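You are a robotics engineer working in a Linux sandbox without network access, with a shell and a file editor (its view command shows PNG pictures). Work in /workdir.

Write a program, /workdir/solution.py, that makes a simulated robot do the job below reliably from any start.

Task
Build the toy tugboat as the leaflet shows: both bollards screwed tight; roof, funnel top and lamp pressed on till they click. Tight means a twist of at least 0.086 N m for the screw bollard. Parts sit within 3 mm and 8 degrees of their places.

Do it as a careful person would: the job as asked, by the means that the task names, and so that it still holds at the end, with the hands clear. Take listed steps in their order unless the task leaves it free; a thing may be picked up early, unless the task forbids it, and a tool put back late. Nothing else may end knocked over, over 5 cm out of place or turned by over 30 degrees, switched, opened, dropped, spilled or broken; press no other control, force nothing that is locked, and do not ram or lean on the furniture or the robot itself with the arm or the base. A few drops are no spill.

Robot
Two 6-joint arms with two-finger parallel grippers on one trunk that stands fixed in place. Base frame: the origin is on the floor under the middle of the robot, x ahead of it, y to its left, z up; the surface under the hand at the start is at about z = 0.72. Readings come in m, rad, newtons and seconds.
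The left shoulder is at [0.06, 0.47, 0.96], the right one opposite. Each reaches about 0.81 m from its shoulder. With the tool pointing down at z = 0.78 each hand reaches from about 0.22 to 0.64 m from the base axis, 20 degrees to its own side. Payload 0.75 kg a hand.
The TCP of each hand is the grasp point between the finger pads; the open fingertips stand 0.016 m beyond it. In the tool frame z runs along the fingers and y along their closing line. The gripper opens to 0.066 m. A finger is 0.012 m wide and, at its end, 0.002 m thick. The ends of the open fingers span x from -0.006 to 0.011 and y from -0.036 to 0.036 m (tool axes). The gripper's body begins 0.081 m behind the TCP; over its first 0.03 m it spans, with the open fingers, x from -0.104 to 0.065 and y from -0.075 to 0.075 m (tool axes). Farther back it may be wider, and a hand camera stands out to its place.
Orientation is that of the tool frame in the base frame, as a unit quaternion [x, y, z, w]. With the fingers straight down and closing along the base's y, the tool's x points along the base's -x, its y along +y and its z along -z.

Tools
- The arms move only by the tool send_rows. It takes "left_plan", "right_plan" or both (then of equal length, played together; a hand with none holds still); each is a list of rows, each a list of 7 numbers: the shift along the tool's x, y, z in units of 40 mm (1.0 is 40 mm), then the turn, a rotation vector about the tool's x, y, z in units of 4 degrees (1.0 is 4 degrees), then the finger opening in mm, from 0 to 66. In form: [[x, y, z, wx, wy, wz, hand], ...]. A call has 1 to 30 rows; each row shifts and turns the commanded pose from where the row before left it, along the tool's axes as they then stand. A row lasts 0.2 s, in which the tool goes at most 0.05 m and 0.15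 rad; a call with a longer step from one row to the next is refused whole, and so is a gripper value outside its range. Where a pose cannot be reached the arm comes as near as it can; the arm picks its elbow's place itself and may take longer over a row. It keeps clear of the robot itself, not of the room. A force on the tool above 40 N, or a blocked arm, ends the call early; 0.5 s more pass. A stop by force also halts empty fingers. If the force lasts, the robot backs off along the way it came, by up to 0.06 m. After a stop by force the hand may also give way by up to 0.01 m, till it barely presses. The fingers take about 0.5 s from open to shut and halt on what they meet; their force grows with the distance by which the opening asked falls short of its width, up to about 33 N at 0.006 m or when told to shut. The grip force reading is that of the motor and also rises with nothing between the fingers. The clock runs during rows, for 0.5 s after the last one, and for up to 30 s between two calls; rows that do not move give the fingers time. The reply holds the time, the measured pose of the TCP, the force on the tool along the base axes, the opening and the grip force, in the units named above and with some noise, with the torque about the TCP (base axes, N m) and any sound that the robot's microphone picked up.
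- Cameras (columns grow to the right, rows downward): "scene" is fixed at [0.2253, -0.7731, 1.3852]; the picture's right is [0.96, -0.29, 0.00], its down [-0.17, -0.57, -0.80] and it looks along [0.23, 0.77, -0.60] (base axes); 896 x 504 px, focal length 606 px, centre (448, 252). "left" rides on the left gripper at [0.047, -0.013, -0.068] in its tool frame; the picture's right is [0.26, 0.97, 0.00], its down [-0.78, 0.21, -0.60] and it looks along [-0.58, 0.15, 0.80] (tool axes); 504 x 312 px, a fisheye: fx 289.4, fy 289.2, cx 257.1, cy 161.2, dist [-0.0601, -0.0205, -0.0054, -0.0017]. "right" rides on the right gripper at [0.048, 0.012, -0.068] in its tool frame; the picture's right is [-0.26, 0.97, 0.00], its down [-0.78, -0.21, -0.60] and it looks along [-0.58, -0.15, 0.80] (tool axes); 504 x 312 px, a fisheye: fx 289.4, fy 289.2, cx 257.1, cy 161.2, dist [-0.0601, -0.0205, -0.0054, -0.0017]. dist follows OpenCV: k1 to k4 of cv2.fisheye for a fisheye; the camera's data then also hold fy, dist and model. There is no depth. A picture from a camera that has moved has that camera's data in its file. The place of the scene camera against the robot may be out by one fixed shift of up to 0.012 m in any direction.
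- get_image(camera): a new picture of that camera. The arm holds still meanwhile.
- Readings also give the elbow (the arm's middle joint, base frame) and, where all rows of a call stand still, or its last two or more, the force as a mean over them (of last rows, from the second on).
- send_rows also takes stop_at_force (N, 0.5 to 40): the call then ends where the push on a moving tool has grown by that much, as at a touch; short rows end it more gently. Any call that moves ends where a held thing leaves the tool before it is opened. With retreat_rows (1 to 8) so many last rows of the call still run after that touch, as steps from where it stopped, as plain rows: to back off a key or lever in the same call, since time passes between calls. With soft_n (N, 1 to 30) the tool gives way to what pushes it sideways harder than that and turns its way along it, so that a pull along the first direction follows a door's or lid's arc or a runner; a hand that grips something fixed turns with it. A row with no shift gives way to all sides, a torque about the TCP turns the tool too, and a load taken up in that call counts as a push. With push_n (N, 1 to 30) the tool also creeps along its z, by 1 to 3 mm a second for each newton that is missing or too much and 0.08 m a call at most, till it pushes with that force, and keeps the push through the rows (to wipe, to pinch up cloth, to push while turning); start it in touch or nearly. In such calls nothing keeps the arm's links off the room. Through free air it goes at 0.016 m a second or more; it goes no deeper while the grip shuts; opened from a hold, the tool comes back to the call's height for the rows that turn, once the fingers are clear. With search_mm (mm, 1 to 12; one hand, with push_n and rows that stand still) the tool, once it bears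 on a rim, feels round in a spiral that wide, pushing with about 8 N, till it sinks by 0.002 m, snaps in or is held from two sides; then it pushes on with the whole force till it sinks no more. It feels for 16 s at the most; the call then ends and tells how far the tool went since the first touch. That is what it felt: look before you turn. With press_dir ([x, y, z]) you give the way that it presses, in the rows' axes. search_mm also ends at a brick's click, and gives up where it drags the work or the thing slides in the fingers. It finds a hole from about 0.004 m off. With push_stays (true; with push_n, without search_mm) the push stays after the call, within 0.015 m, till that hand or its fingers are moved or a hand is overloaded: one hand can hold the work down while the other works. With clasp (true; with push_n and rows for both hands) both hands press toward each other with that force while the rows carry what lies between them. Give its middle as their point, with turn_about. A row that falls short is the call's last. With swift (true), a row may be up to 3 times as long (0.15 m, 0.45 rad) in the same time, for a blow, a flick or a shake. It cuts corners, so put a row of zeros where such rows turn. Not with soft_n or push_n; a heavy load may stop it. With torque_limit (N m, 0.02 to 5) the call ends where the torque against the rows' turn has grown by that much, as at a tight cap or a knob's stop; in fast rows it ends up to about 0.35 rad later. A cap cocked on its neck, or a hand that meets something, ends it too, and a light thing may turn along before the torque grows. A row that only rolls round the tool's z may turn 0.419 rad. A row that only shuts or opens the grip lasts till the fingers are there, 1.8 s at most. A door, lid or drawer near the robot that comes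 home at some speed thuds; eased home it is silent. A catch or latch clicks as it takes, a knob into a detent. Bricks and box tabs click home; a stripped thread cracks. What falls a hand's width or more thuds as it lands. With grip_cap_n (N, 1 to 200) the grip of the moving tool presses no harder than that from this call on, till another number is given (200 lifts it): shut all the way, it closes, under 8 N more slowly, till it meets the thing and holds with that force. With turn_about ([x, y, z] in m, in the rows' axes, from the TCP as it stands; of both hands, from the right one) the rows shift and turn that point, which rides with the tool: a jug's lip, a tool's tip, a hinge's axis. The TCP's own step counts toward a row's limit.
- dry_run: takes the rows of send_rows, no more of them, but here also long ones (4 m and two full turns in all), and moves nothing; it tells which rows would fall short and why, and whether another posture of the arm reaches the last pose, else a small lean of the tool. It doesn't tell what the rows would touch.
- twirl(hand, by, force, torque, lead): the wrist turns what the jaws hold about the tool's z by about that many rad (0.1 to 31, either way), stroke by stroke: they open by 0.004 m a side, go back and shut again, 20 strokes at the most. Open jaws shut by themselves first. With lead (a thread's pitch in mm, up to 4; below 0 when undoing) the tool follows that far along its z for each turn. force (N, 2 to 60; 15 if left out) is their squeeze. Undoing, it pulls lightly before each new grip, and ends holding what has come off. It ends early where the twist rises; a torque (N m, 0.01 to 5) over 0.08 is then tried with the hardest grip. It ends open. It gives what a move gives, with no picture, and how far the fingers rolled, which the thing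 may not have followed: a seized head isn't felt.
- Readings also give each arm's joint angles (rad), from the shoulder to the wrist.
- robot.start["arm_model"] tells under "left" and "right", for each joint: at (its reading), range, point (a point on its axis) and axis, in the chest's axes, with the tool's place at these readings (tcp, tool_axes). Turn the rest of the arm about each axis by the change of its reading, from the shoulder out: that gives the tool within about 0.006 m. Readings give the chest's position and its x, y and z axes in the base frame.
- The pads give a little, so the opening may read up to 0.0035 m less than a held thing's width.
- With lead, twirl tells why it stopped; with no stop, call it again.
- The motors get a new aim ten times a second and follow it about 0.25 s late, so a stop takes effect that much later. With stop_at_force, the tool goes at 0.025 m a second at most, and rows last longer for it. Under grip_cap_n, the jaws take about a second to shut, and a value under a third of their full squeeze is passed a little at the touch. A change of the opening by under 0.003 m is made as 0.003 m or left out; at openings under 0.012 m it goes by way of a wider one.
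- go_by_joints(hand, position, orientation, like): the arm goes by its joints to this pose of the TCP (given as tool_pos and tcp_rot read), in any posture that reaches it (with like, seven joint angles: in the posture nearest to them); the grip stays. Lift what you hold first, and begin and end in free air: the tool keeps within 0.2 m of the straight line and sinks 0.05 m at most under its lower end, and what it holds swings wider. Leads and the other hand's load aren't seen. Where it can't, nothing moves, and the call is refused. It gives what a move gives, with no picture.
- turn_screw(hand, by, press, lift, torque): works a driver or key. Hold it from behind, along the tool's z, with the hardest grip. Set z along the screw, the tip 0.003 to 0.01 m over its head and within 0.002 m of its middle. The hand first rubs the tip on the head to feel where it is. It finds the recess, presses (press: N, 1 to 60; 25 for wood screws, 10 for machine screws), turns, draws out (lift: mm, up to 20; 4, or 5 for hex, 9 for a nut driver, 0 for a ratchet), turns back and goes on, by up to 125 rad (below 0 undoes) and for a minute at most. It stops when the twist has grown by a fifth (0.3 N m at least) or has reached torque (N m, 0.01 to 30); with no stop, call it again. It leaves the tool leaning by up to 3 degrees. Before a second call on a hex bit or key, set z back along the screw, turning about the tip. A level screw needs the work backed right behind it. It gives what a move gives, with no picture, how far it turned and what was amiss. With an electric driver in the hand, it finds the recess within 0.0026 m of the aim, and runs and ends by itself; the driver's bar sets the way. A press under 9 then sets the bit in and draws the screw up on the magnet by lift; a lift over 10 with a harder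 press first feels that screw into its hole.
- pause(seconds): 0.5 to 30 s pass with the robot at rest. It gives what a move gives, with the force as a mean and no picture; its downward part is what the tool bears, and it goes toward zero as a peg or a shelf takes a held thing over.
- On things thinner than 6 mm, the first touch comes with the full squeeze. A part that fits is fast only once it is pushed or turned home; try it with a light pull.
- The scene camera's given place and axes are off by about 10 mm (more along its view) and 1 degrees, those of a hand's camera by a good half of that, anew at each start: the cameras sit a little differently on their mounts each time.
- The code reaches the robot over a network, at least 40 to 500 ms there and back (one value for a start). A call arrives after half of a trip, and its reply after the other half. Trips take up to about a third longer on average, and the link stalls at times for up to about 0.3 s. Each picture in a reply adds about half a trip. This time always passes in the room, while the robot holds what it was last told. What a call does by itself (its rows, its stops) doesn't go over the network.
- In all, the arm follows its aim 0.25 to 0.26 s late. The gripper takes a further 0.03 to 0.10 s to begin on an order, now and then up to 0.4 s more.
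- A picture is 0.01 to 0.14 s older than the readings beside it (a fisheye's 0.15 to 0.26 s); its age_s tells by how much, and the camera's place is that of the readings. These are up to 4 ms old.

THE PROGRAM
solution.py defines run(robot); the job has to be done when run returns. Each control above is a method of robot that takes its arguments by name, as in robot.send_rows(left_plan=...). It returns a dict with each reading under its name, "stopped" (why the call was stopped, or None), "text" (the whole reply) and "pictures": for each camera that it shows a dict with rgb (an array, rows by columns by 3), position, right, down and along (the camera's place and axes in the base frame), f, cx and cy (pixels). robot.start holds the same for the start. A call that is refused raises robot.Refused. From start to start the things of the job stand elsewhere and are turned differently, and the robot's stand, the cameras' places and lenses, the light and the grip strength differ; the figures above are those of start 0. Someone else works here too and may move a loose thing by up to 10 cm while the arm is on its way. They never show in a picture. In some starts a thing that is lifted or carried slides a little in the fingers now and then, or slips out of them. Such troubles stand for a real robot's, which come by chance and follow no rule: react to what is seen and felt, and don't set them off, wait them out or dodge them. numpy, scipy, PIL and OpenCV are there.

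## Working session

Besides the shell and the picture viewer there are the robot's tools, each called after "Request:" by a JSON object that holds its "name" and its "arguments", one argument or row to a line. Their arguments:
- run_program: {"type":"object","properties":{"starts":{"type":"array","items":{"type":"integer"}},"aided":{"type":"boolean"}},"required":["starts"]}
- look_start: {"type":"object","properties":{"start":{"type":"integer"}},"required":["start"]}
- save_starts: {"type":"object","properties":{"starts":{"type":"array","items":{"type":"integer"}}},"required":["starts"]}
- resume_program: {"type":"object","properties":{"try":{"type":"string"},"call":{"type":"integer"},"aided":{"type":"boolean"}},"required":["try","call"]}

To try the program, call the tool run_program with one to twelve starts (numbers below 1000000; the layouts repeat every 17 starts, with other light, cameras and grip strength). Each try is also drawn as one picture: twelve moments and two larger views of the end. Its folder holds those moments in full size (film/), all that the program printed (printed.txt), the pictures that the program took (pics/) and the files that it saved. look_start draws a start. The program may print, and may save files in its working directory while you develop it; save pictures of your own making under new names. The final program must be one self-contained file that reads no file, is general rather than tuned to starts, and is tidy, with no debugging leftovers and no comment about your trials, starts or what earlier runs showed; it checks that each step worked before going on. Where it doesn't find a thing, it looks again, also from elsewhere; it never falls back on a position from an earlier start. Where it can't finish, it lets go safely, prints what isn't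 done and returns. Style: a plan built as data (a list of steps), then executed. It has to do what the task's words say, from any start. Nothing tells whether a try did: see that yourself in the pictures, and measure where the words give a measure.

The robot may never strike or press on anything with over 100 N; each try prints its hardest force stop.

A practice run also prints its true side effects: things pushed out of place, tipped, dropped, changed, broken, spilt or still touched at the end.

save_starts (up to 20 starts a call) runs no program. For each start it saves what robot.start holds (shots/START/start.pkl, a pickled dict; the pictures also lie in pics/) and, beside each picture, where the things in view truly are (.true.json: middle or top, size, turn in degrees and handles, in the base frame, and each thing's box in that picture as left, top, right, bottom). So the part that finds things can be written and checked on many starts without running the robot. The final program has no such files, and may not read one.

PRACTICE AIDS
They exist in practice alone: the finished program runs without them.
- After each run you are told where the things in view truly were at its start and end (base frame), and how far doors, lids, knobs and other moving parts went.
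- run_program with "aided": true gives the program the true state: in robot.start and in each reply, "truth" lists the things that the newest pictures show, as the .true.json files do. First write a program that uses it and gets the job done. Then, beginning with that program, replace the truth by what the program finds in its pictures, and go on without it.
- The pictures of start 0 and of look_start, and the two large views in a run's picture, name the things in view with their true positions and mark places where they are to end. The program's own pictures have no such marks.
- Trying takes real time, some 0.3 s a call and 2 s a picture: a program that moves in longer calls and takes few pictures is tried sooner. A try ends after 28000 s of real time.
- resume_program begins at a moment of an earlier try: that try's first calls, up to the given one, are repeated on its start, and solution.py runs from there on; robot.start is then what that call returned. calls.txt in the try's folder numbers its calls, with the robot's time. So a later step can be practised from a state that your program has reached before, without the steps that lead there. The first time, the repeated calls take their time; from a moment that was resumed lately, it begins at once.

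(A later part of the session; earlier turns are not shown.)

```bash
cd /workdir; cat src/scene.py; cat dev/harness.py
```

```text
from space import *
# ---------------------------------------------------------------- what the cameras tell

FLAT = np.array([30 * MM, 30 * MM, 1e-6, 1e-6, 1e-6, 1.0])
LEANING = np.array([6 * MM] * 3 + [0.2] * 3)
SLACK = np.array([0.35 * MM] * 3 + [0.002] * 3)
IN_CRADLE = np.array([1 * MM, 1 * MM, 1e-6, 1e-6, 1e-6, 0.008])
ARM_SPREAD = np.array([0.01] * 3 + [0.03] * 3 + [0.001] + [0.03] * 5)
KNUCKLES = {side: Shape().box((-32, 29), sorted((side * 9, side * 45)), (-81, -39), "finger").done() for side in (-1, 1)}


class Shot:
    """A picture with the joint angles at which it was taken."""

    def __init__(self, arm, picture):
        self.arm, self.picture, self.joints, self.opening = arm, picture, arm.joints.copy(), arm.opening
        self.slack, self.masks = np.eye(4), None
        self.slack = inverse(self.camera) @ arm.trim @ self.camera
        board = picture.board_colour()
        arm.board_colour = arm.board_colour if board is None else board
        picture.sort_hues(arm.board_colour)

    @property
    def camera(self):
        return self.arm.base @ linkage(self.joints + self.arm.zero)[2] @ self.arm.mount @ self.slack

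    def hand(self, shapes=FINGERS):
        tool = self.camera @ inverse(self.arm.mount)
        return [(shape, tool @ frame((0, side * self.opening / 2, 0))) for side, shape in shapes.items()]

    def sketch(self, bodies):
        """The distance and the hue of the bodies at every third pixel."""
        cells = np.stack(np.meshgrid(*(np.arange(1, size, 3) for size in self.picture.size)), -1)
        depth, _, _, hue = render(self.camera, bodies, self.picture.rays(cells.reshape(-1, 2)))
        return depth.reshape(cells.shape[:2]), hue.reshape(cells.shape[:2])

    def guard(self, held=False):
        """The pixels that the hand may cover; a held part is seen up to the very fingers."""
        if self.masks is None:
            masks = [np.isfinite(self.sketch(self.hand(shapes))[0]).repeat(3, 0).repeat(3, 1) for shapes in (KNUCKLES, FINGERS)]
            self.masks = [cv2.dilate(mask.astype(np.uint8), np.ones((9, 9))) > 0 for mask in (masks[0] | masks[1], masks[0])]
        return self.masks[held]

    def shows(self, point):
        seen = carry(inverse(self.camera), point)
        pixel = self.picture.project(seen)
        return seen[2] > 0 and self.picture.holds(pixel, 8) and not self.guard()[int(pixel[1]), int(pixel[0])]

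    def edges(self, parts, wanted, reach, spacing=3.0, held=False):
        bodies = [(part.shape, part.pose) for part in parts] + self.hand()
        found = expected_edges(self.picture, self.camera, bodies, [parts.index(part) for part in wanted], spacing, self.guard(held))
        return [(part, match_edges(self.picture, edges, reach)) for part, edges in zip(wanted, found) if len(edges.depth)]


def in_frame(terms, pose, target):
    """Turn derivatives by a motion in the frame `pose` into those by a motion in the frame `target`."""
    local = inverse(target) @ pose
    shift = terms[:, :3] @ local[:3, :3].T
    return np.hstack([shift, terms[:, 3:] @ local[:3, :3].T + cross(local[:3, 3], shift)])


def find_mount(arm, shots):
    """Work out how the camera sits on the hand from the outlines of the fingers."""
    shifts = (np.array(list(np.ndindex(15, 15, 19))) - (7, 7, 9)) * (2, 2, 2.5) * MM
    score, arm.mount = np.zeros(len(shifts)), arm.nominal_mount

    def outlines(shot):
        fingers = [(shape, frame((0, side * shot.opening / 2, 0))) for side, shape in FINGERS.items()]
        found = expected_edges(shot.picture, arm.mount, fingers, (0, 1), 3.0)
        return [(inverse(arm.mount) @ pose, edges.only(edges.border)) for (_, pose), edges in zip(fingers, found)]

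    for shot in shots:
        grey = np.log(shot.picture.soft.max(2) + 5)
        bright = cv2.GaussianBlur(np.clip(grey, *np.percentile(grey, (20, 50))), (0, 0), 1.5)
        for _, edges in outlines(shot):
            edges = edges.only((edges.points[:, 2] > -0.025) & (np.arange(len(edges.depth)) % 2 == 0))
            for way in (-1, 1):
                points = shot.picture.rays(edges.pixels + way * 6 * edges.normals) * edges.depth[:, None]
                cell = np.clip(shot.picture.project(points - shifts[:, None]).astype(int), 0, shot.picture.size - 1)
                score += way * bright[cell[..., 1], cell[..., 0]] @ np.sign(edges.step[:, 0])
    arm.mount = arm.nominal_mount @ frame(shifts[score.argmax()])
    prior = np.diag(np.repeat([0.01, 0.015], 3) ** -2.0)
    for reach in (12, 8, 6, 4, 3, 2, 2):
        normal, pull, fits = prior.copy(), prior @ step_of(inverse(arm.nominal_mount) @ arm.mount), []
        for shot in shots:
            for local, edges in outlines(shot):
                miss, slope, weight = edge_terms(shot.picture, local, match_edges(shot.picture, edges, reach), max(0.6, 0.35 * reach))
                slope = -in_frame(slope, local, np.eye(4))
                normal, pull = normal + slope.T @ (slope * weight[:, None]), pull + slope.T @ (weight * miss)
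                fits.extend((np.abs(miss) < 0.8) & (weight > 0))
        arm.mount = arm.mount @ nudge(-np.linalg.solve(normal, pull))
    return np.mean(fits)


def calibrate(shots, parts, loose, reaches):
    """Adjust the arms, the pictures and the loose parts together till the parts' edges fit all pictures."""
    arms = list(dict.fromkeys(shot.arm for shot in shots))
    places, size = {}, 0
    for thing, count in [(arm, 12) for arm in arms] + [(thing, 6) for thing in shots + loose]:
        places[thing], size = np.arange(size, size + count), size + count
    for reach in reaches:
        found = [(shot, part, edges) for shot in shots for part, edges in shot.edges(parts, parts, reach, 4.0 + reach / 4)]
        for scale in (max(0.8, 0.6 * reach), max(0.6, 0.3 * reach)):
            spread, pull = np.zeros(size), np.zeros(size)
            for arm in arms:
                spread[places[arm]], pull[places[arm]] = ARM_SPREAD, np.append(step_of(inverse(arm.shoulder) @ arm.base), arm.zero)
            for shot in shots:
                spread[places[shot]], pull[places[shot]] = SLACK * max(1, reach / 6), step_of(shot.slack)
            for part in loose:
                spread[places[part]] = FLAT * (0.2, 0.2, 1, 1, 1, 0.2)
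            normal, pull, chains, fits = np.diag(spread ** -2), pull / spread ** 2, {}, {shot: [0] for shot in shots}
            for shot in shots:
                axes, pivots, _ = linkage(shot.joints + shot.arm.zero)
                joints = np.hstack([cross(pivots, axes), axes])
                chains[shot] = shot.camera, np.vstack([np.eye(6), joints]).T
            for shot, part, edges in found:
                camera, chain = chains[shot]
                miss, slope, weight = edge_terms(shot.picture, inverse(camera) @ part.pose, edges, scale)
                terms = [-in_frame(slope, part.pose, shot.arm.base) @ chain, -in_frame(slope, part.pose, camera)]
                index = [places[shot.arm], places[shot]]
                if part in loose:
                    terms.append(in_frame(slope, part.pose, frame(part.pose[:3, 3])))
                    index.append(places[part])
                terms, index, weight = np.hstack(terms), np.concatenate(index), weight / max(1, reach / 3) ** 2
                normal[np.ix_(index, index)] += terms.T @ (terms * weight[:, None])
                pull[index] += terms.T @ (weight * miss)
                fits[shot].extend((np.abs(miss) < 0.8) & (weight > 0))
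            step = -np.linalg.solve(normal, pull)
            for arm in arms:
                arm.base, arm.zero = arm.base @ nudge(step[places[arm][:6]]), arm.zero + step[places[arm][6:]]
            for shot in shots:
                shot.slack = shot.slack @ nudge(step[places[shot]])
            for part in loose:
                part.pose = frame(part.pose[:3, 3] + step[places[part][:3]], rot_of(step[places[part][3:]]) @ part.pose[:3, :3])
    return np.array([np.mean(fits[shot]) for shot in shots])


def fit(shots, parts, moving, spread, reaches, about=None, held=False):
    """Move some parts as one body till their edges fit the pictures; gives the share of edges that do, and their number."""
    about = frame(moving[0].middle) if about is None else about
    first, total, fits = [part.pose for part in moving], np.zeros(6), []
    for reach in reaches:
        found = [(shot, shot.camera, part, edges) for shot in shots for part, edges in shot.edges(parts, moving, reach, 2.0, held)]
        for scale in (max(0.8, 0.6 * reach), max(0.7, 0.4 * reach), max(0.6, 0.25 * reach)):
            normal, pull, fits = np.diag(spread ** -2.0), total / spread ** 2, []
            doubt = max(1, reach / 2) * max(1, sum(len(entry[3].depth) for entry in found) / 300)
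            for shot, camera, part, edges in found:
                miss, slope, weight = edge_terms(shot.picture, inverse(camera) @ part.pose, edges, scale)
                slope, weight = in_frame(slope, part.pose, shifted(about, about[:3, :3] @ total[:3])), weight / doubt
                normal, pull = normal + slope.T @ (slope * weight[:, None]), pull + slope.T @ (weight * miss)
                fits.extend((np.abs(miss) < 0.9) & (weight > 0))
            total = total - np.linalg.solve(normal, pull)
            for part, pose in zip(moving, first):
                part.pose = about @ nudge(total) @ inverse(about) @ pose
    for part, pose in zip(moving, first):
        if part.kind.repeats == ROUND:
            part.pose = part.pose @ frame(rot=rot_z(-step_of(inverse(pose) @ part.pose)[5]))
    return np.sum(fits) / (len(fits) + 5), len(fits)


def register(shot, parts, plays, boat, spread, reaches):
    """Move the camera of a picture, the parts of the boat as one, and each known part within its play, till their edges fit.

    Gives for each part that shows the share of its edges that fit and their number, and the motion of the boat."""
    known, slack, keel = list(plays), shot.slack, frame(boat[0].middle)
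    first, middles = [part.pose for part in known], [frame(part.middle) for part in known]
    spreads = np.concatenate([spread, IN_CRADLE, *plays.values()])
    total, shares = np.zeros(len(spreads)), {}
    for reach in reaches:
        found, shares = shot.edges(parts, known, reach, 2.0), {}
        for scale in (max(0.8, 0.6 * reach), max(0.7, 0.4 * reach), max(0.6, 0.25 * reach)):
            firm = spreads ** -2.0 * np.where(np.arange(len(spreads)) < 12, 1, max(1, reach / 3) ** 2)
            normal, pull, camera = np.diag(firm), total * firm, shot.camera
            for part, edges in found:
                miss, slope, weight = edge_terms(shot.picture, inverse(camera) @ part.pose, edges, scale)
                terms = np.hstack([-in_frame(slope, part.pose, camera), in_frame(slope, part.pose, keel) * (part in boat),
                                   in_frame(slope, part.pose, frame(part.middle))])
                index = np.append(np.arange(12), np.arange(12, 18) + 6 * known.index(part))
                shares[part] = np.mean((np.abs(miss) < 0.9) & (weight > 0)), len(miss)
                weight = weight / max(1, reach / 2) / (1 + len(miss) / 150)
                normal[np.ix_(index, index)] += terms.T @ (terms * weight[:, None])
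                pull[index] += terms.T @ (weight * miss)
            total = total - np.linalg.solve(normal, pull)
            shot.slack, motion = slack @ nudge(total[:6]), keel @ nudge(total[6:12]) @ inverse(keel)
            for part, pose, middle, step in zip(known, first, middles, total.reshape(-1, 6)[2:]):
                part.pose = (motion if part in boat else np.eye(4)) @ middle @ nudge(step) @ inverse(middle) @ pose
    return shares, motion


def align(shot, parts):
    """Turn the camera of a picture till the colours of known parts roughly fall where they show."""
    _, hue = shot.sketch([(part.shape, part.pose) for part in parts])
    hue = np.where(cv2.dilate((hue >= 0).astype(np.uint8), np.ones((13, 13))) > 0, np.maximum(hue, HUE_OF["teal"]), -1)
    row, column = np.nonzero((hue >= 0) & ~shot.guard()[1::3, 1::3])
    row, column = (index[::len(index) // 1200 + 1] for index in (row, column))
    if len(row) < 200:
        return
    rays, best = shot.picture.rays(np.column_stack([column, row]) * 3 + 1), np.zeros(3)
    for step, count in ((0.03, 9), (0.01, 7)):
        turns = best + (np.array(list(np.ndindex(count, count, count))) - count // 2) * step
        pixels = shot.picture.project(rays @ Rotation.from_rotvec(turns).as_matrix())
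        cell = np.clip(pixels.astype(int), 0, shot.picture.size - 1)
        odds = shot.picture.odds[cell[..., 1] // 2, cell[..., 0] // 2, hue[row, column]]
        seen = shot.picture.holds(pixels) & ~shot.guard()[cell[..., 1], cell[..., 0]]
        best = turns[((odds * seen).sum(1) / (seen.sum(1) + 30) - 300 * (turns ** 2).sum(1)).argmax()]
    shot.slack = shot.slack @ frame(rot=rot_of(best))


class Layers:
    """What the pictures show at a few heights over a patch of the table, leaving out the parts that are known."""

    LEVELS = np.array([4, 11, 19, 32]) * MM
    patterns = {}

    def __init__(self, shots, parts, low, high, cell, floor=TABLE_TOP):
        self.low, self.cell = np.array(low), cell
        cells = tuple(((np.array(high) - low) / cell).astype(int))
        self.floor = height_map(parts, self.low, cells, cell, floor)
        flat = self.low + np.stack(np.meshgrid(*map(np.arange, cells), indexing="ij"), -1) * cell
        points = np.concatenate([np.dstack([flat, self.floor + level]).reshape(-1, 3) for level in self.LEVELS]).astype(np.float32)
        total, weight = np.zeros((len(points), len(HUES)), np.float32), np.zeros((len(points), 1), np.float32)
        for shot in shots:
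            seen = carry(inverse(shot.camera).astype(np.float32), points)
            reach = np.linalg.norm(seen, axis=1)
            index = np.flatnonzero((seen[:, 2] > 0.55 * reach) & (reach < 0.55))
            pixels = shot.picture.project(seen[index])
            inside = shot.picture.holds(pixels)
            index, pixels = index[inside], pixels[inside]
            column, row = (pixels + 0.5).astype(int).T
            depth, hue = shot.sketch([(part.shape, part.pose) for part in parts])
            known = cv2.dilate((hue[..., None] == np.arange(len(HUES))).astype(np.uint8), np.ones((3, 3)))
            known[..., HUE_OF["teal"]] = 0
            known[..., HUE_OF["steel"]] = known[..., HUE_OF["white"]] = known[..., HUE_OF["steel"]] | known[..., HUE_OF["white"]]
            share = ((depth[row // 3, column // 3] > reach[index]) & ~shot.guard()[row, column]) * (0.2 / reach[index]) ** 3
            total[index] += shot.picture.hues(pixels) * (1 - known[row // 3, column // 3]) * (share[:, None] / 255).astype(np.float32)
            weight[index, 0] += share
        self.odds = ((total @ ALIKE + 0.02 * 0.3) / (weight + 0.02)).reshape(len(self.LEVELS), *cells, -1)

    def pattern(self, kind, rest):
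        """How a part shows in the layers when it is seen from all round: a zero-mean mask for each level and hue."""
        key = kind, rest, self.cell
        if key not in self.patterns:
            corners = carry(kind.rests[rest], kind.shape.vertices)
            middle = (corners.min(0) + corners.max(0)) / 2 * (1, 1, 0)
            pose, half = shifted(kind.rests[rest], -middle), int((np.hypot(*(corners - middle).T[:2]).max() + 0.01) / self.cell)
            flat = (np.array(list(np.ndindex(2 * half + 1, 2 * half + 1))) - half) * self.cell
            masks = {}
            for k, height in enumerate(self.LEVELS[self.LEVELS < max(corners[:, 2].max() + MM, 0.005)]):
                points, shares = np.column_stack([flat, np.full(len(flat), height)]), np.zeros((len(flat), len(HUES)))
                for eye in [0.25 * UP] + [rot_z(turn * np.pi / 4) @ (0.13, 0, 0.22) for turn in range(8)]:
                    hue = render(frame(eye), [(kind.shape, pose)], unit(points - eye))[3]
                    shares += (hue[:, None] == np.arange(len(HUES))) / 9
                for hue in np.flatnonzero(shares.max(0) > 0.3):
                    mask = shares[:, hue].reshape(2 * half + 1, -1).astype(np.float32)
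                    near = cv2.dilate((shares.sum(1) > 0.4).reshape(mask.shape).astype(np.uint8),
                                      cv2.getStructuringElement(cv2.MORPH_ELLIPSE, (2 * int(0.008 / self.cell) + 1,) * 2)) > 0
                    masks[k, hue] = (mask - mask[near].mean()) * near
            scale = sum((mask ** 2).sum() for mask in masks.values())
            self.patterns[key] = pose, {which: mask / scale for which, mask in masks.items()}, half
        return self.patterns[key]

    def guesses(self, kind, rest, count):
        """The likeliest poses of a part that lies in a given way, with their scores."""
        pose, masks, half = self.pattern(kind, rest)
        on_end = abs(kind.rests[rest][2, 2]) > 0.9
        period = 360 // kind.repeats if on_end else 360
        yaws = np.arange(0, period, 15 if half * self.cell < 0.05 else 7.5 if half * self.cell < 0.1 else 5)
        best, which = np.full(self.floor.shape, -1, np.float32), np.zeros(self.floor.shape)
        for yaw in yaws:
            spin = cv2.getRotationMatrix2D((half, half), yaw, 1)
            score = sum(cv2.filter2D(self.odds[level, ..., hue], -1, cv2.warpAffine(mask, spin, mask.shape))
                        for (level, hue), mask in masks.items())
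            which[score > best], best = yaw, np.maximum(best, score)
        best *= np.where(self.floor > TABLE_TOP + MM, 1, 0.7)
        found = []
        for _ in range(count):
            cell = np.unravel_index(best.argmax(), best.shape)
            around = tuple(slice(max(k - half // 2, 0), k + half // 2 + 1) for k in cell)
            place = (*(self.low + np.array(cell) * self.cell), np.percentile(self.floor[around], 60))
            found.append((float(best[cell]), frame(place, rot_z(np.radians(which[cell]))) @ pose))
            best[around] = -1
        return found


def nearest(shots, point, count):
    return sorted((shot for shot in shots if shot.shows(point)), key=lambda shot: np.linalg.norm(shot.camera[:3, 3] - point))[:count]


def around(parts, part):
    """The parts that may hide or back a part, and the part itself."""
    return [other for other in parts if other is not part and
            np.linalg.norm(other.middle - part.middle) < other.shape.radius + part.shape.radius + 0.08] + [part]


def agreement(shots, parts, part):
    """How well the pictures show the part's colours where it should show."""
    odds, bodies = [], [(other.shape, other.pose) for other in parts]
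    for shot in shots:
        corners = shot.picture.project(carry(inverse(shot.camera) @ part.pose, part.shape.vertices))
        low, high = np.maximum(corners.min(0), 0), np.minimum(corners.max(0), shot.picture.size - 1)
        pixels = low + np.array(list(np.ndindex(22, 22))) / 21 * np.maximum(high - low, 0)
        pixels = pixels[shot.picture.holds(pixels)]
        _, owner, _, hue = render(shot.camera, bodies + shot.hand(), shot.picture.rays(pixels))
        mine = (owner == parts.index(part)) & (hue >= 0)
        shown = shot.picture.hues(pixels[mine]) @ ALIKE / 255
        odds.extend(shown[np.arange(mine.sum()), hue[mine]])
    return np.sum(odds) / (len(odds) + 10)


def swivelled(shots, part, pose):
    """A part's pose and, if the part can swivel, that pose turned till its outer end falls on its colour in the pictures."""
    if not part.kind.swivels:
        return [pose]
    points = part.shape.skin(2 * MM)
    points = points[points[:, 0] > part.shape.high[0] / 2]
    poses = [pose @ frame(rot=rot_z(angle)) for angle in np.radians(range(0, 360, 2))]
    shown = [sum(shot.picture.hues(shot.picture.project(carry(inverse(shot.camera) @ each, points)))[:, part.shape.paints[0]].mean()
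                 for shot in shots) for each in poses]
    return [pose, poses[np.argmax(shown)]]


def merit(shots, parts, part, spread, reaches=(8, 5, 3, 2)):
    """Fit a part to the pictures; gives how well it then suits them, and how many of its edge points should show."""
    company = around(parts, part)
    share, count = fit(shots, company, [part], spread, reaches)
    return share + 0.5 * agreement(shots, company, part), count


def propped(shots, known, layers, kind):
    """The poses, whatever they lean on, in which a part best covers its colours in the pictures; they are bred in a few flocks."""
    draw, shape, views = np.random.default_rng(0), kind.shape, []
    corners = shape.vertices[shape.quads]
    areas = np.linalg.norm(cross(corners[:, 2] - corners[:, 0], corners[:, 3] - corners[:, 1]), axis=1) * (shape.paints >= 0)
    faces = np.searchsorted(np.cumsum(areas), np.linspace(0, areas.sum(), 302)[1:-1])
    blend = np.einsum("pi,pj->pij", *(np.column_stack([share, 1 - share]) for share in draw.random((2, len(faces)))))
    points = np.einsum("pk,pkd->pd", blend.reshape(-1, 4), corners[faces][:, [0, 1, 3, 2]]) - shape.middle
    for shot in shots:
        depth, hue = shot.sketch([(part.shape, part.pose) for part in known])
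        odds = shot.picture.hues(np.argwhere(depth > 0)[:, ::-1] * 3 + 1).reshape(*depth.shape, -1) @ ALIKE / 255
        due = np.where(np.isfinite(depth), hue, HUE_OF["white"])[..., None] == np.arange(len(HUES))
        gain = odds - (odds * cv2.dilate(due.astype(np.uint8), np.ones((3, 3)))).max(2, keepdims=True) - 0.1
        views.append((shot.picture, inverse(shot.camera), np.where(shot.guard()[1::3, 1::3], 0, depth + 4 * MM), gain))

    def scores(placed, normals, paints):
        cell = np.clip(((placed[..., :2] - layers.low) / layers.cell).astype(int), 0, np.array(layers.floor.shape) - 1)
        total = -1.0 * (placed[..., 2] < layers.floor[cell[..., 0], cell[..., 1]] - 4 * MM)
        for picture, view, depth, gain in views:
            seen = carry(view, placed)
            pixels, reach = picture.project(seen), np.linalg.norm(seen, axis=-1)
            column, row = np.moveaxis(np.clip(pixels, 0, picture.size - 1).astype(int) // 3, -1, 0)
            facing = 1 if normals is None else np.maximum(-(normals @ view[:3, :3].T * seen).sum(-1) / reach, 0)
            total = total + gain[row, column, paints] * facing * (picture.holds(pixels) & (reach < depth[row, column]))
        return total

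    spots = draw.uniform((*layers.low, TABLE_TOP), (*(layers.low + np.array(layers.floor.shape) * layers.cell), BOARD_TOP + 0.11), (60000, 3))
    spots = spots[np.argsort(-scores(spots[:, None], None, np.unique(shape.paints[faces])).max(1))[:int(8000 * shape.radius)]]
    for _ in range(6):
        places, turns = draw.choice(spots, 500), Rotation.from_quat(draw.normal(size=(500, 4))).as_matrix()
        for stride in np.geomspace(0.5, 0.04, 18):
            across = turns.transpose(0, 2, 1)
            totals = scores(points @ across + places[:, None], shape.normals[faces] @ across, shape.paints[faces]).sum(1)
            totals -= 500 * (len(kind.rests) == 1) * (turns[:, 2, 2] < 0.3)
            best, strides = np.argsort(-totals)[:12].repeat(10), stride * (np.arange(120) % 10 / 9)[:, None]
            places = places[best] + draw.normal(size=(120, 3)) * strides * min(shape.radius, 0.06) * 0.6
            turns = Rotation.from_rotvec(draw.normal(size=(120, 3)) * strides * 1.5).as_matrix() @ turns[best]
        yield totals.max(), frame(places[0], turns[0]) @ frame(-shape.middle)
"""dev harness: logging, overlays and state pickles"""
import sys; sys.path[:0]=['/workdir/src','/workdir/dev','/workdir']
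import job as jobmod,pickle,time,os,traceback
from job import *
from rec import Rec,TimeUp
from draw import overlay
np.set_printoptions(linewidth=250,suppress=True,legacy='1.25',precision=2)
U=np.array([MM]*3+[np.pi/180]*3)
KINDS={k.name:k for k in KIT+[HULL,DECK_PLATE,BOARD]}
class H: job=None; robot=None; base=0; log=None
def fmt(x):
    if isinstance(x,Shot):
        n=H.robot.n+H.base; B=H.job.bench
        cv2.imwrite(f'o{n:04d}.jpg',overlay(x.picture,x.camera,[(p.shape,p.pose) for p in B.parts]+x.hand(),reach=2,spacing=3.0)); 
        pickle.dump(dict(side=x.arm.side,camera=x.camera,mount=x.arm.mount,opening=x.opening,parts=[(p.kind.name,p.pose) for p in B.parts]),open(f'o{n:04d}.pkl','wb'))
        return f'o{n:04d}'
    if isinstance(x,np.ndarray): return '['+' '.join(f'{v:.1f}' for v in (x/U if x.shape==(6,) else x.ravel()))+']'
    if isinstance(x,list): return '['+','.join(fmt(v) for v in x)+']'
    if isinstance(x,tuple): return '/'.join(fmt(v) for v in x)
    if isinstance(x,(float,np.floating)): return f'{x:.2f}'
    return str(x)
def note(*a):
    H.log and H.log.write(f'{H.robot.n+H.base:4d} '+' '.join(fmt(x) for x in a)+'\n'); H.log and H.log.flush()
for m in list(sys.modules.values()):
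    if getattr(m,'__file__',None) and '/workdir/src' in m.__file__: m.note=note
def save(job,tag):
    B=job.bench; P=B.parts; ix=lambda p:None if p is None else P.index(p); n=H.robot.n+H.base
    st=dict(n=n,arms=[{k:v for k,v in a.__dict__.items() if k!='link'} for a in B.arms],parts=[(p.kind.name,p.pose,p.fitted) for p in P],missing=[k.name for k in B.missing],
        hull=ix(B.hull),board=ix(B.board),leads=B.leads,done={k:ix(p) for k,p in job.fitted.items() if p in P},hand={k:v for k,v in job.hand.__dict__.items() if k not in('bench','arm','part')},arm=job.hand.arm and job.hand.arm.side,part=ix(job.hand.part))
    pickle.dump(st,open(f'state{n:04d}.pkl','wb')); note('== saved',tag)
def restore(job,path):
    st=pickle.load(open(path,'rb')); B=job.bench; H.base=st['n']
    for a,d in zip(B.arms,st['arms']): a.__dict__.update(d)
    B.parts=[Part(KINDS[k],p) for k,p,f in st['parts']]
    for p,x in zip(B.parts,st['parts']): p.fitted=x[2]
    g=lambda i:None if i is None else B.parts[i]
    B.missing=[KINDS[k] for k in st['missing']]; B.hull,B.board=g(st['hull']),g(st['board']); B.leads=st.get('leads',[]); job.fitted={k:g(i) for k,i in st['done'].items()}
    job.hand.__dict__.update(st['hand']); job.hand.part=g(st['part']); job.hand.arm=st['arm'] and [a for a in B.arms if a.side==st['arm']][0]
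def begin(robot,state=None):
    H.robot=Rec(robot); H.log=open('log.txt','w'); H.job=job=Job(H.robot)
    if state: restore(job,state)
    open('base','w').write(str(H.base))
    return job
def dev_run(robot,skip=(),limit=100,state=None,until=None):
    """the real job, but a failed step does not end it"""
    job=begin(robot,state); H.robot.limit=time.time()+limit*60; t0=time.time()
    STEPS[:]=[s for s in STEPS if not any(k in s.name for k in skip)]
    if until: del STEPS[[s.name for s in STEPS].index(until)+1:]
    real=job.persist; bad=[]
    def persist(name,action,*a):
        if state and name in('survey','clearing the way'): return
        if a and a[0].host not in job.fitted or name in bad: return
        if name=='inspection': STEPS[:]=[s for s in STEPS if s.name in job.fitted]
        try: real(name,action,*a)
        except Exception as e:
            note('!!!! FAILED',name,str(e) if isinstance(e,Setback) else traceback.format_exc()); print('FAILED',name,repr(e)[:200]); bad.append(name)
            if name in('survey','deck') or len(bad)>3 or not isinstance(e,Setback): raise TimeUp()
            if a:
                for q in job.bench.loose(a[0].kind):
                    if q.misfit(job.seat(a[0]))[0]<0.006: q.fitted=True
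            try: job.hand.recover()
            except Exception: note('!!!! recover',traceback.format_exc()); raise TimeUp()
        note('time',name,round(job.link.reply['clock']),'real',round(time.time()-t0),'cpu',round(time.process_time())); save(job,name)
    job.persist=persist
    try: job.build(); persist('winding up',job.wind_up)
    except TimeUp: print('TIME UP')
    print('undone',[s.name for s in job.undone],'astray',[s.name for s in job.astray])
def inject(p,kinds=None):
    """now and then open the fingers in the middle of a carry"""
    real,real_call,seen=Bench.go,Link.call,{}
    rng=np.random.default_rng(int(time.time()*1e6)%2**31+os.getpid()); armed=[]
    def go(self,arm,joints,ground,load=NOTHING):
        part=H.job.hand.part
        if len(load) and part and seen.get(part.kind,0)<KIT.count(part.kind)+(part.kind is DECK_PLATE) and rng.random()<(p.get(part.kind.name,p['*'])):
            seen[part.kind]=seen.get(part.kind,0)+1; armed.append(arm)
        try: return real(self,arm,joints,ground,load)
        finally: armed.clear()
    def call(self,name,**kw):
        if armed and name=='send_rows' and len(kw.get(armed[0].side+'_plan',[]))>4:
            arm=armed.pop(); rows=[list(r) for r in kw[arm.side+'_plan']]; k=int(rng.integers(1,len(rows)-2)); rows=rows[:k+3]
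            for r in rows[k:]: r[6]=min(66,arm.opening/MM+6)
            real_call(self,name,**{arm.side+'_plan':rows}); real_call(self,name,**{arm.side+'_plan':[[0]*7]})
            note('!! INJECT',H.job.hand.part.kind.name,k,arm.pose[:3,3]/MM); arm.get_in_step(); raise Setback('injected drop')
        return real_call(self,name,**kw)
    Bench.go,Link.call=go,call
def lamp_trials(n):
    real,done=Hand.put,[]
    def put(self,step,place,host):
        if step.wobbly and not done:
            done.append(1); take_aim=self.bring(place,step.depth,step.marks,host)
            for k in range(n):
                if k: self.arm.ease_off(); self.come_down(self.goal,self.marks,step.depth+8*MM,step.depth+8*MM); take_aim()
                self.centre(0.5*MM,5); a=(carry(self.arm.pose,self.marks)-carry(self.goal,self.marks))[0]/MM
                self.lower(step.rests+2*MM,4*MM,6*MM,calm=True)
                note('  TRIAL',self.arm.side,a,(carry(self.arm.pose,self.marks)-carry(self.goal,self.marks))[0]/MM,np.degrees(lean(host.pose)))
            self.arm.ease_off(); self.rise()
        return real(self,step,place,host)
    Hand.put=put
```

```bash
cd /workdir; sed -n 268,280p src/bench.py; sed -n 1,24p src/plan.py; cat src/arm.py
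```

```text
    def lose(self, part, spot=None):
        """Forget where a part is, and note where to look for it first."""
        if part in self.parts:
            self.parts.remove(part)
            self.missing.append(part.kind)
            self.leads.append(np.append((part.middle if spot is None else spot)[:2], BOARD_TOP + 0.015))
from bench import *
# ---------------------------------------------------------------- choosing grips

FINGER_TOLL = np.array([np.inf, 14, 6, 2, 0.7, 0.2, 0])
PALM_TOLL = np.array([np.inf, np.inf, 30, 10, 4, 1, 0])
RELAY_TOLL, CRAMPED, SWING_STEP = 7.0, 10.0, 0.13
STROKES = ((40 * MM, 7 * MM, 0.0), (40 * MM, 5 * MM, 1.5), (22 * MM, 3.3 * MM, 5.0))
FINGER_END = np.concatenate([np.linspace(*FINGERS[1].vertices[edge], 100) for edge in FINGERS[1].edges[FINGERS[1].sharp]])
FINGER_END = FINGER_END[np.unique(np.round(FINGER_END / (0.5 * MM)), axis=0, return_index=True)[1]]
FINGER_END = FINGER_END[FINGER_END[:, 2] > 0]
PUSH_TURNS = Rotation.from_euler("ZYZ", np.random.default_rng(0).uniform((-1.2, 2.0, -np.pi), (1.2, np.pi, np.pi), (90000, 3))).as_matrix()
PICK_GAP, RELEASE_GAP, PICK_RISE = 4 * MM, 2 * MM, 30 * MM


def strain(arm, tools):
    """The toll for holding the tool in some poses; it grows near the ends of the joints' travel and near poses that failed."""
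    joints = arm.joints_at(tools)
    near = np.stack([(joints[..., 1] - 1.12) / 0.11, (0.75 - joints[..., 2]) / 0.39, (0.7 - joints[..., 4]) / 0.44,
                     (joints[..., 4] - 1.7) / 0.4, (np.abs(joints[..., 3]) - 1.3) / 1.1, (np.abs(joints[..., 5]) - 2.2) / 0.75], -1)
    toll = 4 * (np.maximum(near, 0) ** 2).sum(-1) + 3 * (1 + tools[..., 2, 2]) + 0.05 * joints[..., 5] ** 2
    for pose in arm.shunned:
        close = np.linalg.norm(tools[..., :2, 3] - pose[:2, 3], axis=-1) < 0.02
        toll += 4 * close * np.exp(-((tools[..., :3, :3] - pose[:3, :3]) ** 2).sum((-1, -2)) / 0.2)
    return np.where(((joints > JOINT_LOW) & (joints < JOINT_HIGH)).all(-1), toll, np.inf)
from vis import *
# ---------------------------------------------------------------- the arms

SHOULDERS = {"left": (0.06, 0.47, 0.96), "right": (0.06, -0.47, 0.96)}
MOUNTS = {"left": (0.0475, -0.0126, -0.0674, -0.5443, -0.4190, 1.2634),
          "right": (0.0475, 0.0126, -0.0672, -0.4489, -0.5820, 1.7590)}
UPPER_ARM, FOREARM, HAND = np.array([0.06, 0.0, 0.3]), 0.3, 0.1998
TOOL_AXES = np.array([[0.0, 0, 1], [0, 1, 0], [-1, 0, 0]])
JOINT_LOW = np.array([-2.9, -1.5, 0.36, -2.4, 0.26, -2.95])
JOINT_HIGH = np.array([2.9, 1.235, 2.75, 2.4, 2.1, 2.95])
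AIM_HIGH = np.array([3.0, 1.212, 3.0, 3.0, 2.18, 3.03])
COMPLIANCE = 1 / np.array([260.0, 380, 330, 110, 55, 15])
GOING_ON, TURNING_BACK = np.array([0.3, 0.06, 0.1]), np.array([6.0, 9, 9])
JIGGLE = np.outer([1, -0.8, 0.55, -0.35, 0], [0, 0, 0, 0.016, 0.016, 0.024])
SWELLING = np.array([0.45, 0.6, 0.7, 0.8, 0.9, 1, 1, 1, 1, 0.85, 0.65, 0.45, 0.25, 0])
WIDE_OPEN = 66 * MM
ROW_UNITS = np.repeat([40 * MM, np.radians(4)], 3)


def linkage(joints):
    """Axes and pivots of the six joints and the tool's pose, all seen from the shoulder."""
    waist = rot_z(joints[0])
    upper = waist @ rot_y(joints[1])
    fore = upper @ rot_y(joints[2] - np.pi / 2)
    cuff = fore @ rot_x(joints[3]) @ rot_y(joints[4])
    elbow = upper @ UPPER_ARM
    wrist = elbow + fore[:, 0] * FOREARM
    axes = np.array([UP, waist[:, 1], waist[:, 1], fore[:, 0], cuff[:, 1], cuff[:, 0]])
    pivots = np.array([np.zeros(3), np.zeros(3), elbow, wrist, wrist, wrist])
    return axes, pivots, frame(wrist + cuff[:, 0] * HAND, cuff @ rot_x(joints[5]) @ TOOL_AXES)


def jacobian(joints, point=(0, 0, 0)):
    """Shift of a point of the tool and turn of the tool for each joint, in the shoulder's axes."""
    axes, pivots, tool = linkage(joints)
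    return np.hstack([cross(axes, carry(tool, point) - pivots), axes]).T


def joints_for(tool):
    """Joint angles for one or many tool poses seen from the shoulder; nan where the arm is too short."""
    x, y, z = tool[..., :3, 0], tool[..., :3, 1], tool[..., :3, 2]
    wrist = tool[..., :3, 3] - z * HAND
    waist, out, up = np.arctan2(wrist[..., 1], wrist[..., 0]), np.hypot(wrist[..., 0], wrist[..., 1]), wrist[..., 2]
    upper, span = np.linalg.norm(UPPER_ARM), np.hypot(out, up)
    cosine = (upper ** 2 + span ** 2 - FOREARM ** 2) / (2 * upper * span)
    rise = np.arctan2(out, up) - np.arccos(np.where(np.abs(cosine) <= 1, cosine, np.nan))
    shoulder = rise - np.arctan2(UPPER_ARM[0], UPPER_ARM[2])
    dip = np.arctan2(out - upper * np.sin(rise), up - upper * np.cos(rise))
    ahead = np.stack([np.cos(waist) * np.sin(dip), np.sin(waist) * np.sin(dip), np.cos(dip)], -1)
    aside = np.stack([-np.sin(waist), np.cos(waist), 0 * waist], -1)
    roll = np.arctan2((aside * z).sum(-1), -(cross(ahead, aside) * z).sum(-1))
    bend = np.arccos(np.clip((ahead * z).sum(-1), -1, 1))
    twist = np.arctan2((ahead * y).sum(-1), -(ahead * x).sum(-1))
    return np.stack([waist, shoulder, dip - shoulder, roll, bend, twist], -1)


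def tool_turn(yaw, tilt):
    """The tool pointing down and tilted toward the heading `yaw`, with its camera behind."""
    return rot_z(yaw) @ rot_y(-tilt) @ np.diag([-1.0, 1, -1])


def eased(count):
    """Fractions of a move that starts and ends gently."""
    speed = np.minimum(np.minimum(np.arange(count) + 0.6, 0.5 * np.arange(count)[::-1] + 0.2), 1.6)
    return np.cumsum(speed) / speed.sum()


def note(*a): pass  #DEV


class Setback(Exception):
    """Something did not work, and the step has to be taken up anew."""


class Arm:
    """One arm with its calibration. It makes up for the lag that friction gives each joint."""

    def __init__(self, link, side):
        self.link, self.side, self.mirror = link, side, 1 if side == "right" else -1
        self.shoulder = frame(SHOULDERS[side])
        self.nominal_mount = nudge(np.array(MOUNTS[side]))
        self.base, self.zero, self.mount, self.trim = self.shoulder.copy(), np.zeros(6), self.nominal_mount.copy(), np.eye(4)
        self.grip, self.board_colour = WIDE_OPEN, np.array(PAINTS["teal"], float)
        self.way, self.learnt, self.shakes, self.shunned = np.zeros(6), np.zeros((2, 6)), 0, []
        self.read(link.reply)
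        self.aim = self.joints.copy()
        self.rest = self.joints_at(frame((0.33, -0.47 * self.mirror, 1.0), tool_turn(0, 0)))

    def read(self, reply):
        side, mirror = self.side, self.mirror
        self.angles = np.array(reply[f"{side}_joint angles"])[[0, 1, 3, 4, 5, 6]] * (mirror, 1, 1, mirror, 1, mirror)
        self.joints = self.fused(frame(reply[f"{side}_tool_pos"], Rotation.from_quat(reply[f"{side}_tcp_rot"]).as_matrix()))
        self.opening = reply[f"{side}_opening"]
        self.force = np.array(reply[f"{side}_force"])
        self.twist = np.array(reply[f"{side}_ft_torque"]) @ -linkage(self.joints)[2][:3, 2]

    def fused(self, reading):
        """The joint angles that agree best with both the coarse joint readings and a reading of the tool's pose."""
        tool, read = linkage(self.angles)[2], inverse(self.shoulder) @ reading
        miss = np.concatenate([read[:3, 3] - tool[:3, 3], vector_of(read[:3, :3] @ tool[:3, :3].T)])
        weight = np.repeat([1 / 0.05, 1 / 1.2], 3)
        slope = jacobian(self.angles) * weight[:, None]
        return self.angles + np.linalg.solve(slope.T @ slope + np.eye(6) / 1.5 ** 2, slope.T @ (miss * weight))

    def photograph(self):
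        picture = Picture(self.link.robot.get_image(camera=self.side)["pictures"][self.side])
        self.joints = self.fused(picture.given @ inverse(self.nominal_mount))
        return picture

    def pose_at(self, joints):
        return self.trim @ self.base @ linkage(joints + self.zero)[2]

    @property
    def pose(self):
        return self.pose_at(self.joints)

    def joints_at(self, pose):
        return joints_for(inverse(self.trim @ self.base) @ pose) - self.zero

    def reaches(self, pose):
        joints = self.joints_at(pose)
        return ((joints > JOINT_LOW) & (joints < JOINT_HIGH)).all(-1)

    def bearing(self, point):
        return np.arctan2(*(point - self.base[:3, 3])[1::-1])

    def lag(self, joints, way):
        """How far each joint comes to rest from its aim after moving the given way."""
        pivots = linkage(joints)[1]
        outward = np.array([np.cos(joints[0]), np.sin(joints[0]), 0])
        load = max((7.4 * pivots[2] + 12.3 * pivots[3]) @ outward + 0.3, 2.0)
        rising = np.array([-4.8, 0.8 * load, 0.5, -3.0, -3.0, -6.0]) * 1e-3 + self.learnt[0]
        falling = np.array([4.8, 4.2 * load, 23.0, 3.5, 4.5, 6.0]) * 1e-3 + self.learnt[1]
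        return (rising + falling) / 2 + way * (rising - falling) / 2

    def send(self, aims, **options):
        """Play a series of aims for the joints, one a row."""
        def step_between(first, second):
            return step_of(inverse(linkage(first)[2]) @ linkage(second)[2])

        stops = [self.aim]
        for aim in np.minimum(aims, AIM_HIGH):
            step = step_between(stops[-1], aim)
            count = int(max(np.linalg.norm(step[:3]) / 0.046, np.linalg.norm(step[3:]) / 0.14)) + 1
            stops.extend(np.linspace(stops[-1], aim, count + 1)[1:])
        for start in range(0, len(stops) - 1, 30):
            some = stops[start:start + 31]
            rows = [[*(step_between(a, b) / ROW_UNITS).tolist(), self.grip / MM] for a, b in zip(some, some[1:])]
            reply = self.link.call("send_rows", **{f"{self.side}_plan": rows}, **options)
            self.aim = some[-1]
            trouble = reply["stopped"] or next((key for key in reply if "out of reach" in key), None)
            if trouble:
                self.aim, self.way = self.joints.copy(), np.zeros(6)
                raise Setback(f"the {self.side} arm was stopped: {trouble}")

    def follow(self, path, free=True, settle=0, **options):
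        """Take the joints through a path, one point a row, and wait some rows. Only moves in free air teach the lag."""
        start, held, aim, aims = self.joints, self.joints.copy(), self.aim.copy(), []
        for k, joints in enumerate(path):
            ahead = path[min(k + 1, len(path) - 1)] - held
            turning = (ahead * self.way <= 0) & (np.abs(ahead) > np.array([1, 2, 3, 1, 1, 2]) * 1e-3)
            self.way = np.where(turning, np.sign(ahead), self.way)
            moving = turning | ((joints - held) * self.way > 1e-5)
            held = np.where(moving, joints, held)
            aim = np.where(moving, joints - self.lag(joints, self.way), aim)
            aims.append(aim)
        self.send(aims + [aim] * settle, **options)
        if free:
            miss = np.clip(self.joints - self.aim - self.lag(self.joints, self.way), -0.01, 0.01)
            moved = np.abs(held - start) > 1e-3
            for row, way in enumerate((1, -1)):
                self.learnt[row] = np.clip(self.learnt[row] + 0.4 * miss * (moved & (self.way == way)), -0.015, 0.015)

    def rows_along(self, way, pace=1.0):
        """Rows of a move through a series of joint angles."""
        poses = [linkage(joints)[2] for joints in way]
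        steps = np.array([step_of(inverse(a) @ b) for a, b in zip(poses, poses[1:])])
        gone = np.append(0, np.cumsum(np.max([np.linalg.norm(steps[:, :3], axis=1) / 0.038, np.linalg.norm(steps[:, 3:], axis=1) / 0.13,
                                              np.abs(np.diff(way, axis=0)).max(1) / 0.2], 0) + 1e-9))
        marks = eased(int(gone[-1] / pace + 2.8)) * gone[-1]
        return np.column_stack([np.interp(marks, gone, angles) for angles in way.T])

    def path_to(self, start, goal, pace=1.0):
        """Rows of a move that is straight in the joints."""
        return self.rows_along(np.linspace(start, goal, 5), pace)

    def lines(self, *goals, pace=1.0):
        """Rows of straight moves of the tool from where it is through some poses."""
        poses = []
        for first, goal in zip((self.pose, *goals), goals):
            turn, shift = vector_of(first[:3, :3].T @ goal[:3, :3]), goal[:3, 3] - first[:3, 3]
            length = max(np.linalg.norm(shift) / 0.02, np.linalg.norm(turn) / 0.1)
            if length > 0.03 or not poses:
                poses += [frame(first[:3, 3] + shift * part, first[:3, :3] @ rot_of(turn * part)) for part in eased(int(length / pace + 2.6))]
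        path = self.joints_at(np.array(poses))
        if not ((path > JOINT_LOW - 0.1) & (path < JOINT_HIGH + 0.06)).all():
            raise Setback(f"the {self.side} arm cannot follow its line")
        return path

    def offset(self, goal, marks):
        """How far some points of the tool are from where they are in `goal`: sideways at most, and upward on average."""
        miss = carry(self.pose, marks) - carry(goal, marks)
        return np.hypot(miss[:, 0], miss[:, 1]).max(), miss[:, 2].mean()

    def steer(self, goal, marks, drop=0.0, circle=0.0):
        """A small, exact move that brings the marks over their places in `goal` and lowers them by `drop`.

        The big joints rather go on the way they last went, as far as their stops allow. The wrist does the rest, with a jiggle
        that beats its friction or, to feel for a hole, in circles of some radius."""
        axes, pose, joints = (self.trim @ self.base)[:3, :3], self.pose, self.joints + self.zero
        slopes = [np.kron(np.eye(2), axes) @ jacobian(joints, mark) for mark in marks]
        across, upward = 1 / np.sqrt(len(marks)), 0.4 if drop else 0.15
        slope = np.vstack([across * each[:2] for each in slopes] + [upward * np.mean(slopes, 0)[2], 0.012 * slopes[0][3:]])
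        miss = np.concatenate([0.7 * across * (carry(goal, marks) - carry(pose, marks))[:, :2].ravel(), [-upward * drop],
                               0.012 * vector_of(goal[:3, :3] @ pose[:3, :3].T)])
        choices = []
        for big in np.ndindex(2, 2, 2):
            some = slope * (*big, 1, 1, 1)
            step = np.linalg.solve(some.T @ some + 1e-5 * np.eye(6), some.T @ miss)
            toll = np.where((step * self.way)[:3] > 0, GOING_ON, TURNING_BACK) @ big
            toll += 20 * (np.mean(slopes, 0)[2] @ step > -drop / 2 and drop > 0)
            toll += 1000 * (step[1] > max(AIM_HIGH[1] + 0.01 - self.joints[1], 0))
            choices.append((np.linalg.norm(slope @ step - miss) ** 2 + toll * MM ** 2, step))
        step = min(choices, key=lambda choice: choice[0])[1]
        way = np.where(step == 0, self.way, np.sign(step)) * (1, 1, 1, 0, 0, 0)
        start = self.aim + self.lag(self.joints, self.way) - self.lag(self.joints, way)
        self.way, self.shakes = way, self.shakes + 1
        wobble = JIGGLE * (-1) ** self.shakes
        if circle:
            turn = np.arange(len(SWELLING)) * 0.42 * np.pi + self.shakes
            roll = np.sin(turn) / max(np.sin(joints[4]), 0.45)
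            wobble = np.column_stack([np.zeros((len(turn), 3)), roll, np.cos(turn), 1.5 * np.cos(0.7 * turn) - roll * np.cos(joints[4])])
            wobble *= SWELLING[:, None] * circle / HAND
        self.send(start + step * np.minimum(np.arange(1, len(wobble) + 1) / 2, 1)[:, None] + wobble)

    def sink(self, point, drop):
        """Lower a point of the tool by the shoulder alone, so that nothing sways; at the shoulder's height it goes straight down."""
        shoulder = np.arange(6) == 1
        way = np.where(shoulder, 1, self.way)
        aim = self.aim + self.lag(self.joints, self.way) - self.lag(self.joints, way) - shoulder * drop / jacobian(self.joints, point)[2, 1]
        self.way = way
        self.send([(self.aim + aim) / 2, aim, aim])

    def push(self, pose, point, force):
        """Push a point of the tool straight down with some force, keeping it over its place in `pose`."""
        joints = self.joints_at(shifted(pose, UP * self.offset(pose, point[None])[1]))
        torque = jacobian(joints + self.zero, point)[2] * -force
        self.way = np.sign(torque) * (np.abs(torque) > 0.03 * force)
        aim = joints + COMPLIANCE * torque - self.lag(joints, self.way)
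        self.send([(self.aim + aim) / 2, aim, aim, aim])

    def turn(self, poses, **options):
        """Go through some poses; tells whether a limit on the twist stopped the hand on the way."""
        try:
            self.follow(self.joints_at(poses), free=False, **options)
        except Setback as stop:
            note('      stop', str(stop))  #DEV
            if "torque" not in str(stop):
                raise
            return True
        return False

    def ease_off(self):
        """Stop pushing and stay in place, readier to sink than to rise."""
        self.way = -np.sign(jacobian(self.joints)[2]) * (0, 1, 1, 0, 0, 0)
        self.send([self.joints - self.lag(self.joints, self.way)] * 2)

    def set_grip(self, opening, rows=1, **options):
        opening = float(np.clip(opening, 0, WIDE_OPEN))
        if opening != self.grip or options:
            self.grip = opening
            self.send([self.aim] * rows, **options)

    def get_in_step(self):
        """Tell the arm its aim outright, so that the rows that follow start from a known pose."""
        aim = self.joints - self.lag(self.joints, np.zeros(6))
        pose = self.shoulder @ linkage(aim)[2]
        try:
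            reply = self.link.call("go_by_joints", hand=self.side, position=pose[:3, 3].tolist(),
                                   orientation=Rotation.from_matrix(pose[:3, :3]).as_quat().tolist(),
                                   like=self.link.reply[f"{self.side}_joint angles"])
        except Setback as trouble:
            note('!! sync refused', str(trouble))  #DEV
            return
        self.aim, self.way = self.joints.copy() if reply["stopped"] else aim, np.zeros(6)


class Link:
    """The line to the robot; every reply updates both arms, and the clicks that are heard are counted."""

    def __init__(self, robot):
        self.robot, self.reply, self.clicks = robot, robot.start, 0
        self.arms = [Arm(self, side) for side in ("right", "left")]

    def call(self, name, **arguments):
        try:
            self.reply = getattr(self.robot, name)(**arguments)
        except self.robot.Refused as refusal:
            raise Setback(f"the robot refused a move: {refusal}")
        self.clicks += any(sound in str(self.reply.get("heard")) for sound in ("snap", "click"))
        for arm in self.arms:
            arm.read(self.reply)
        return self.reply
```

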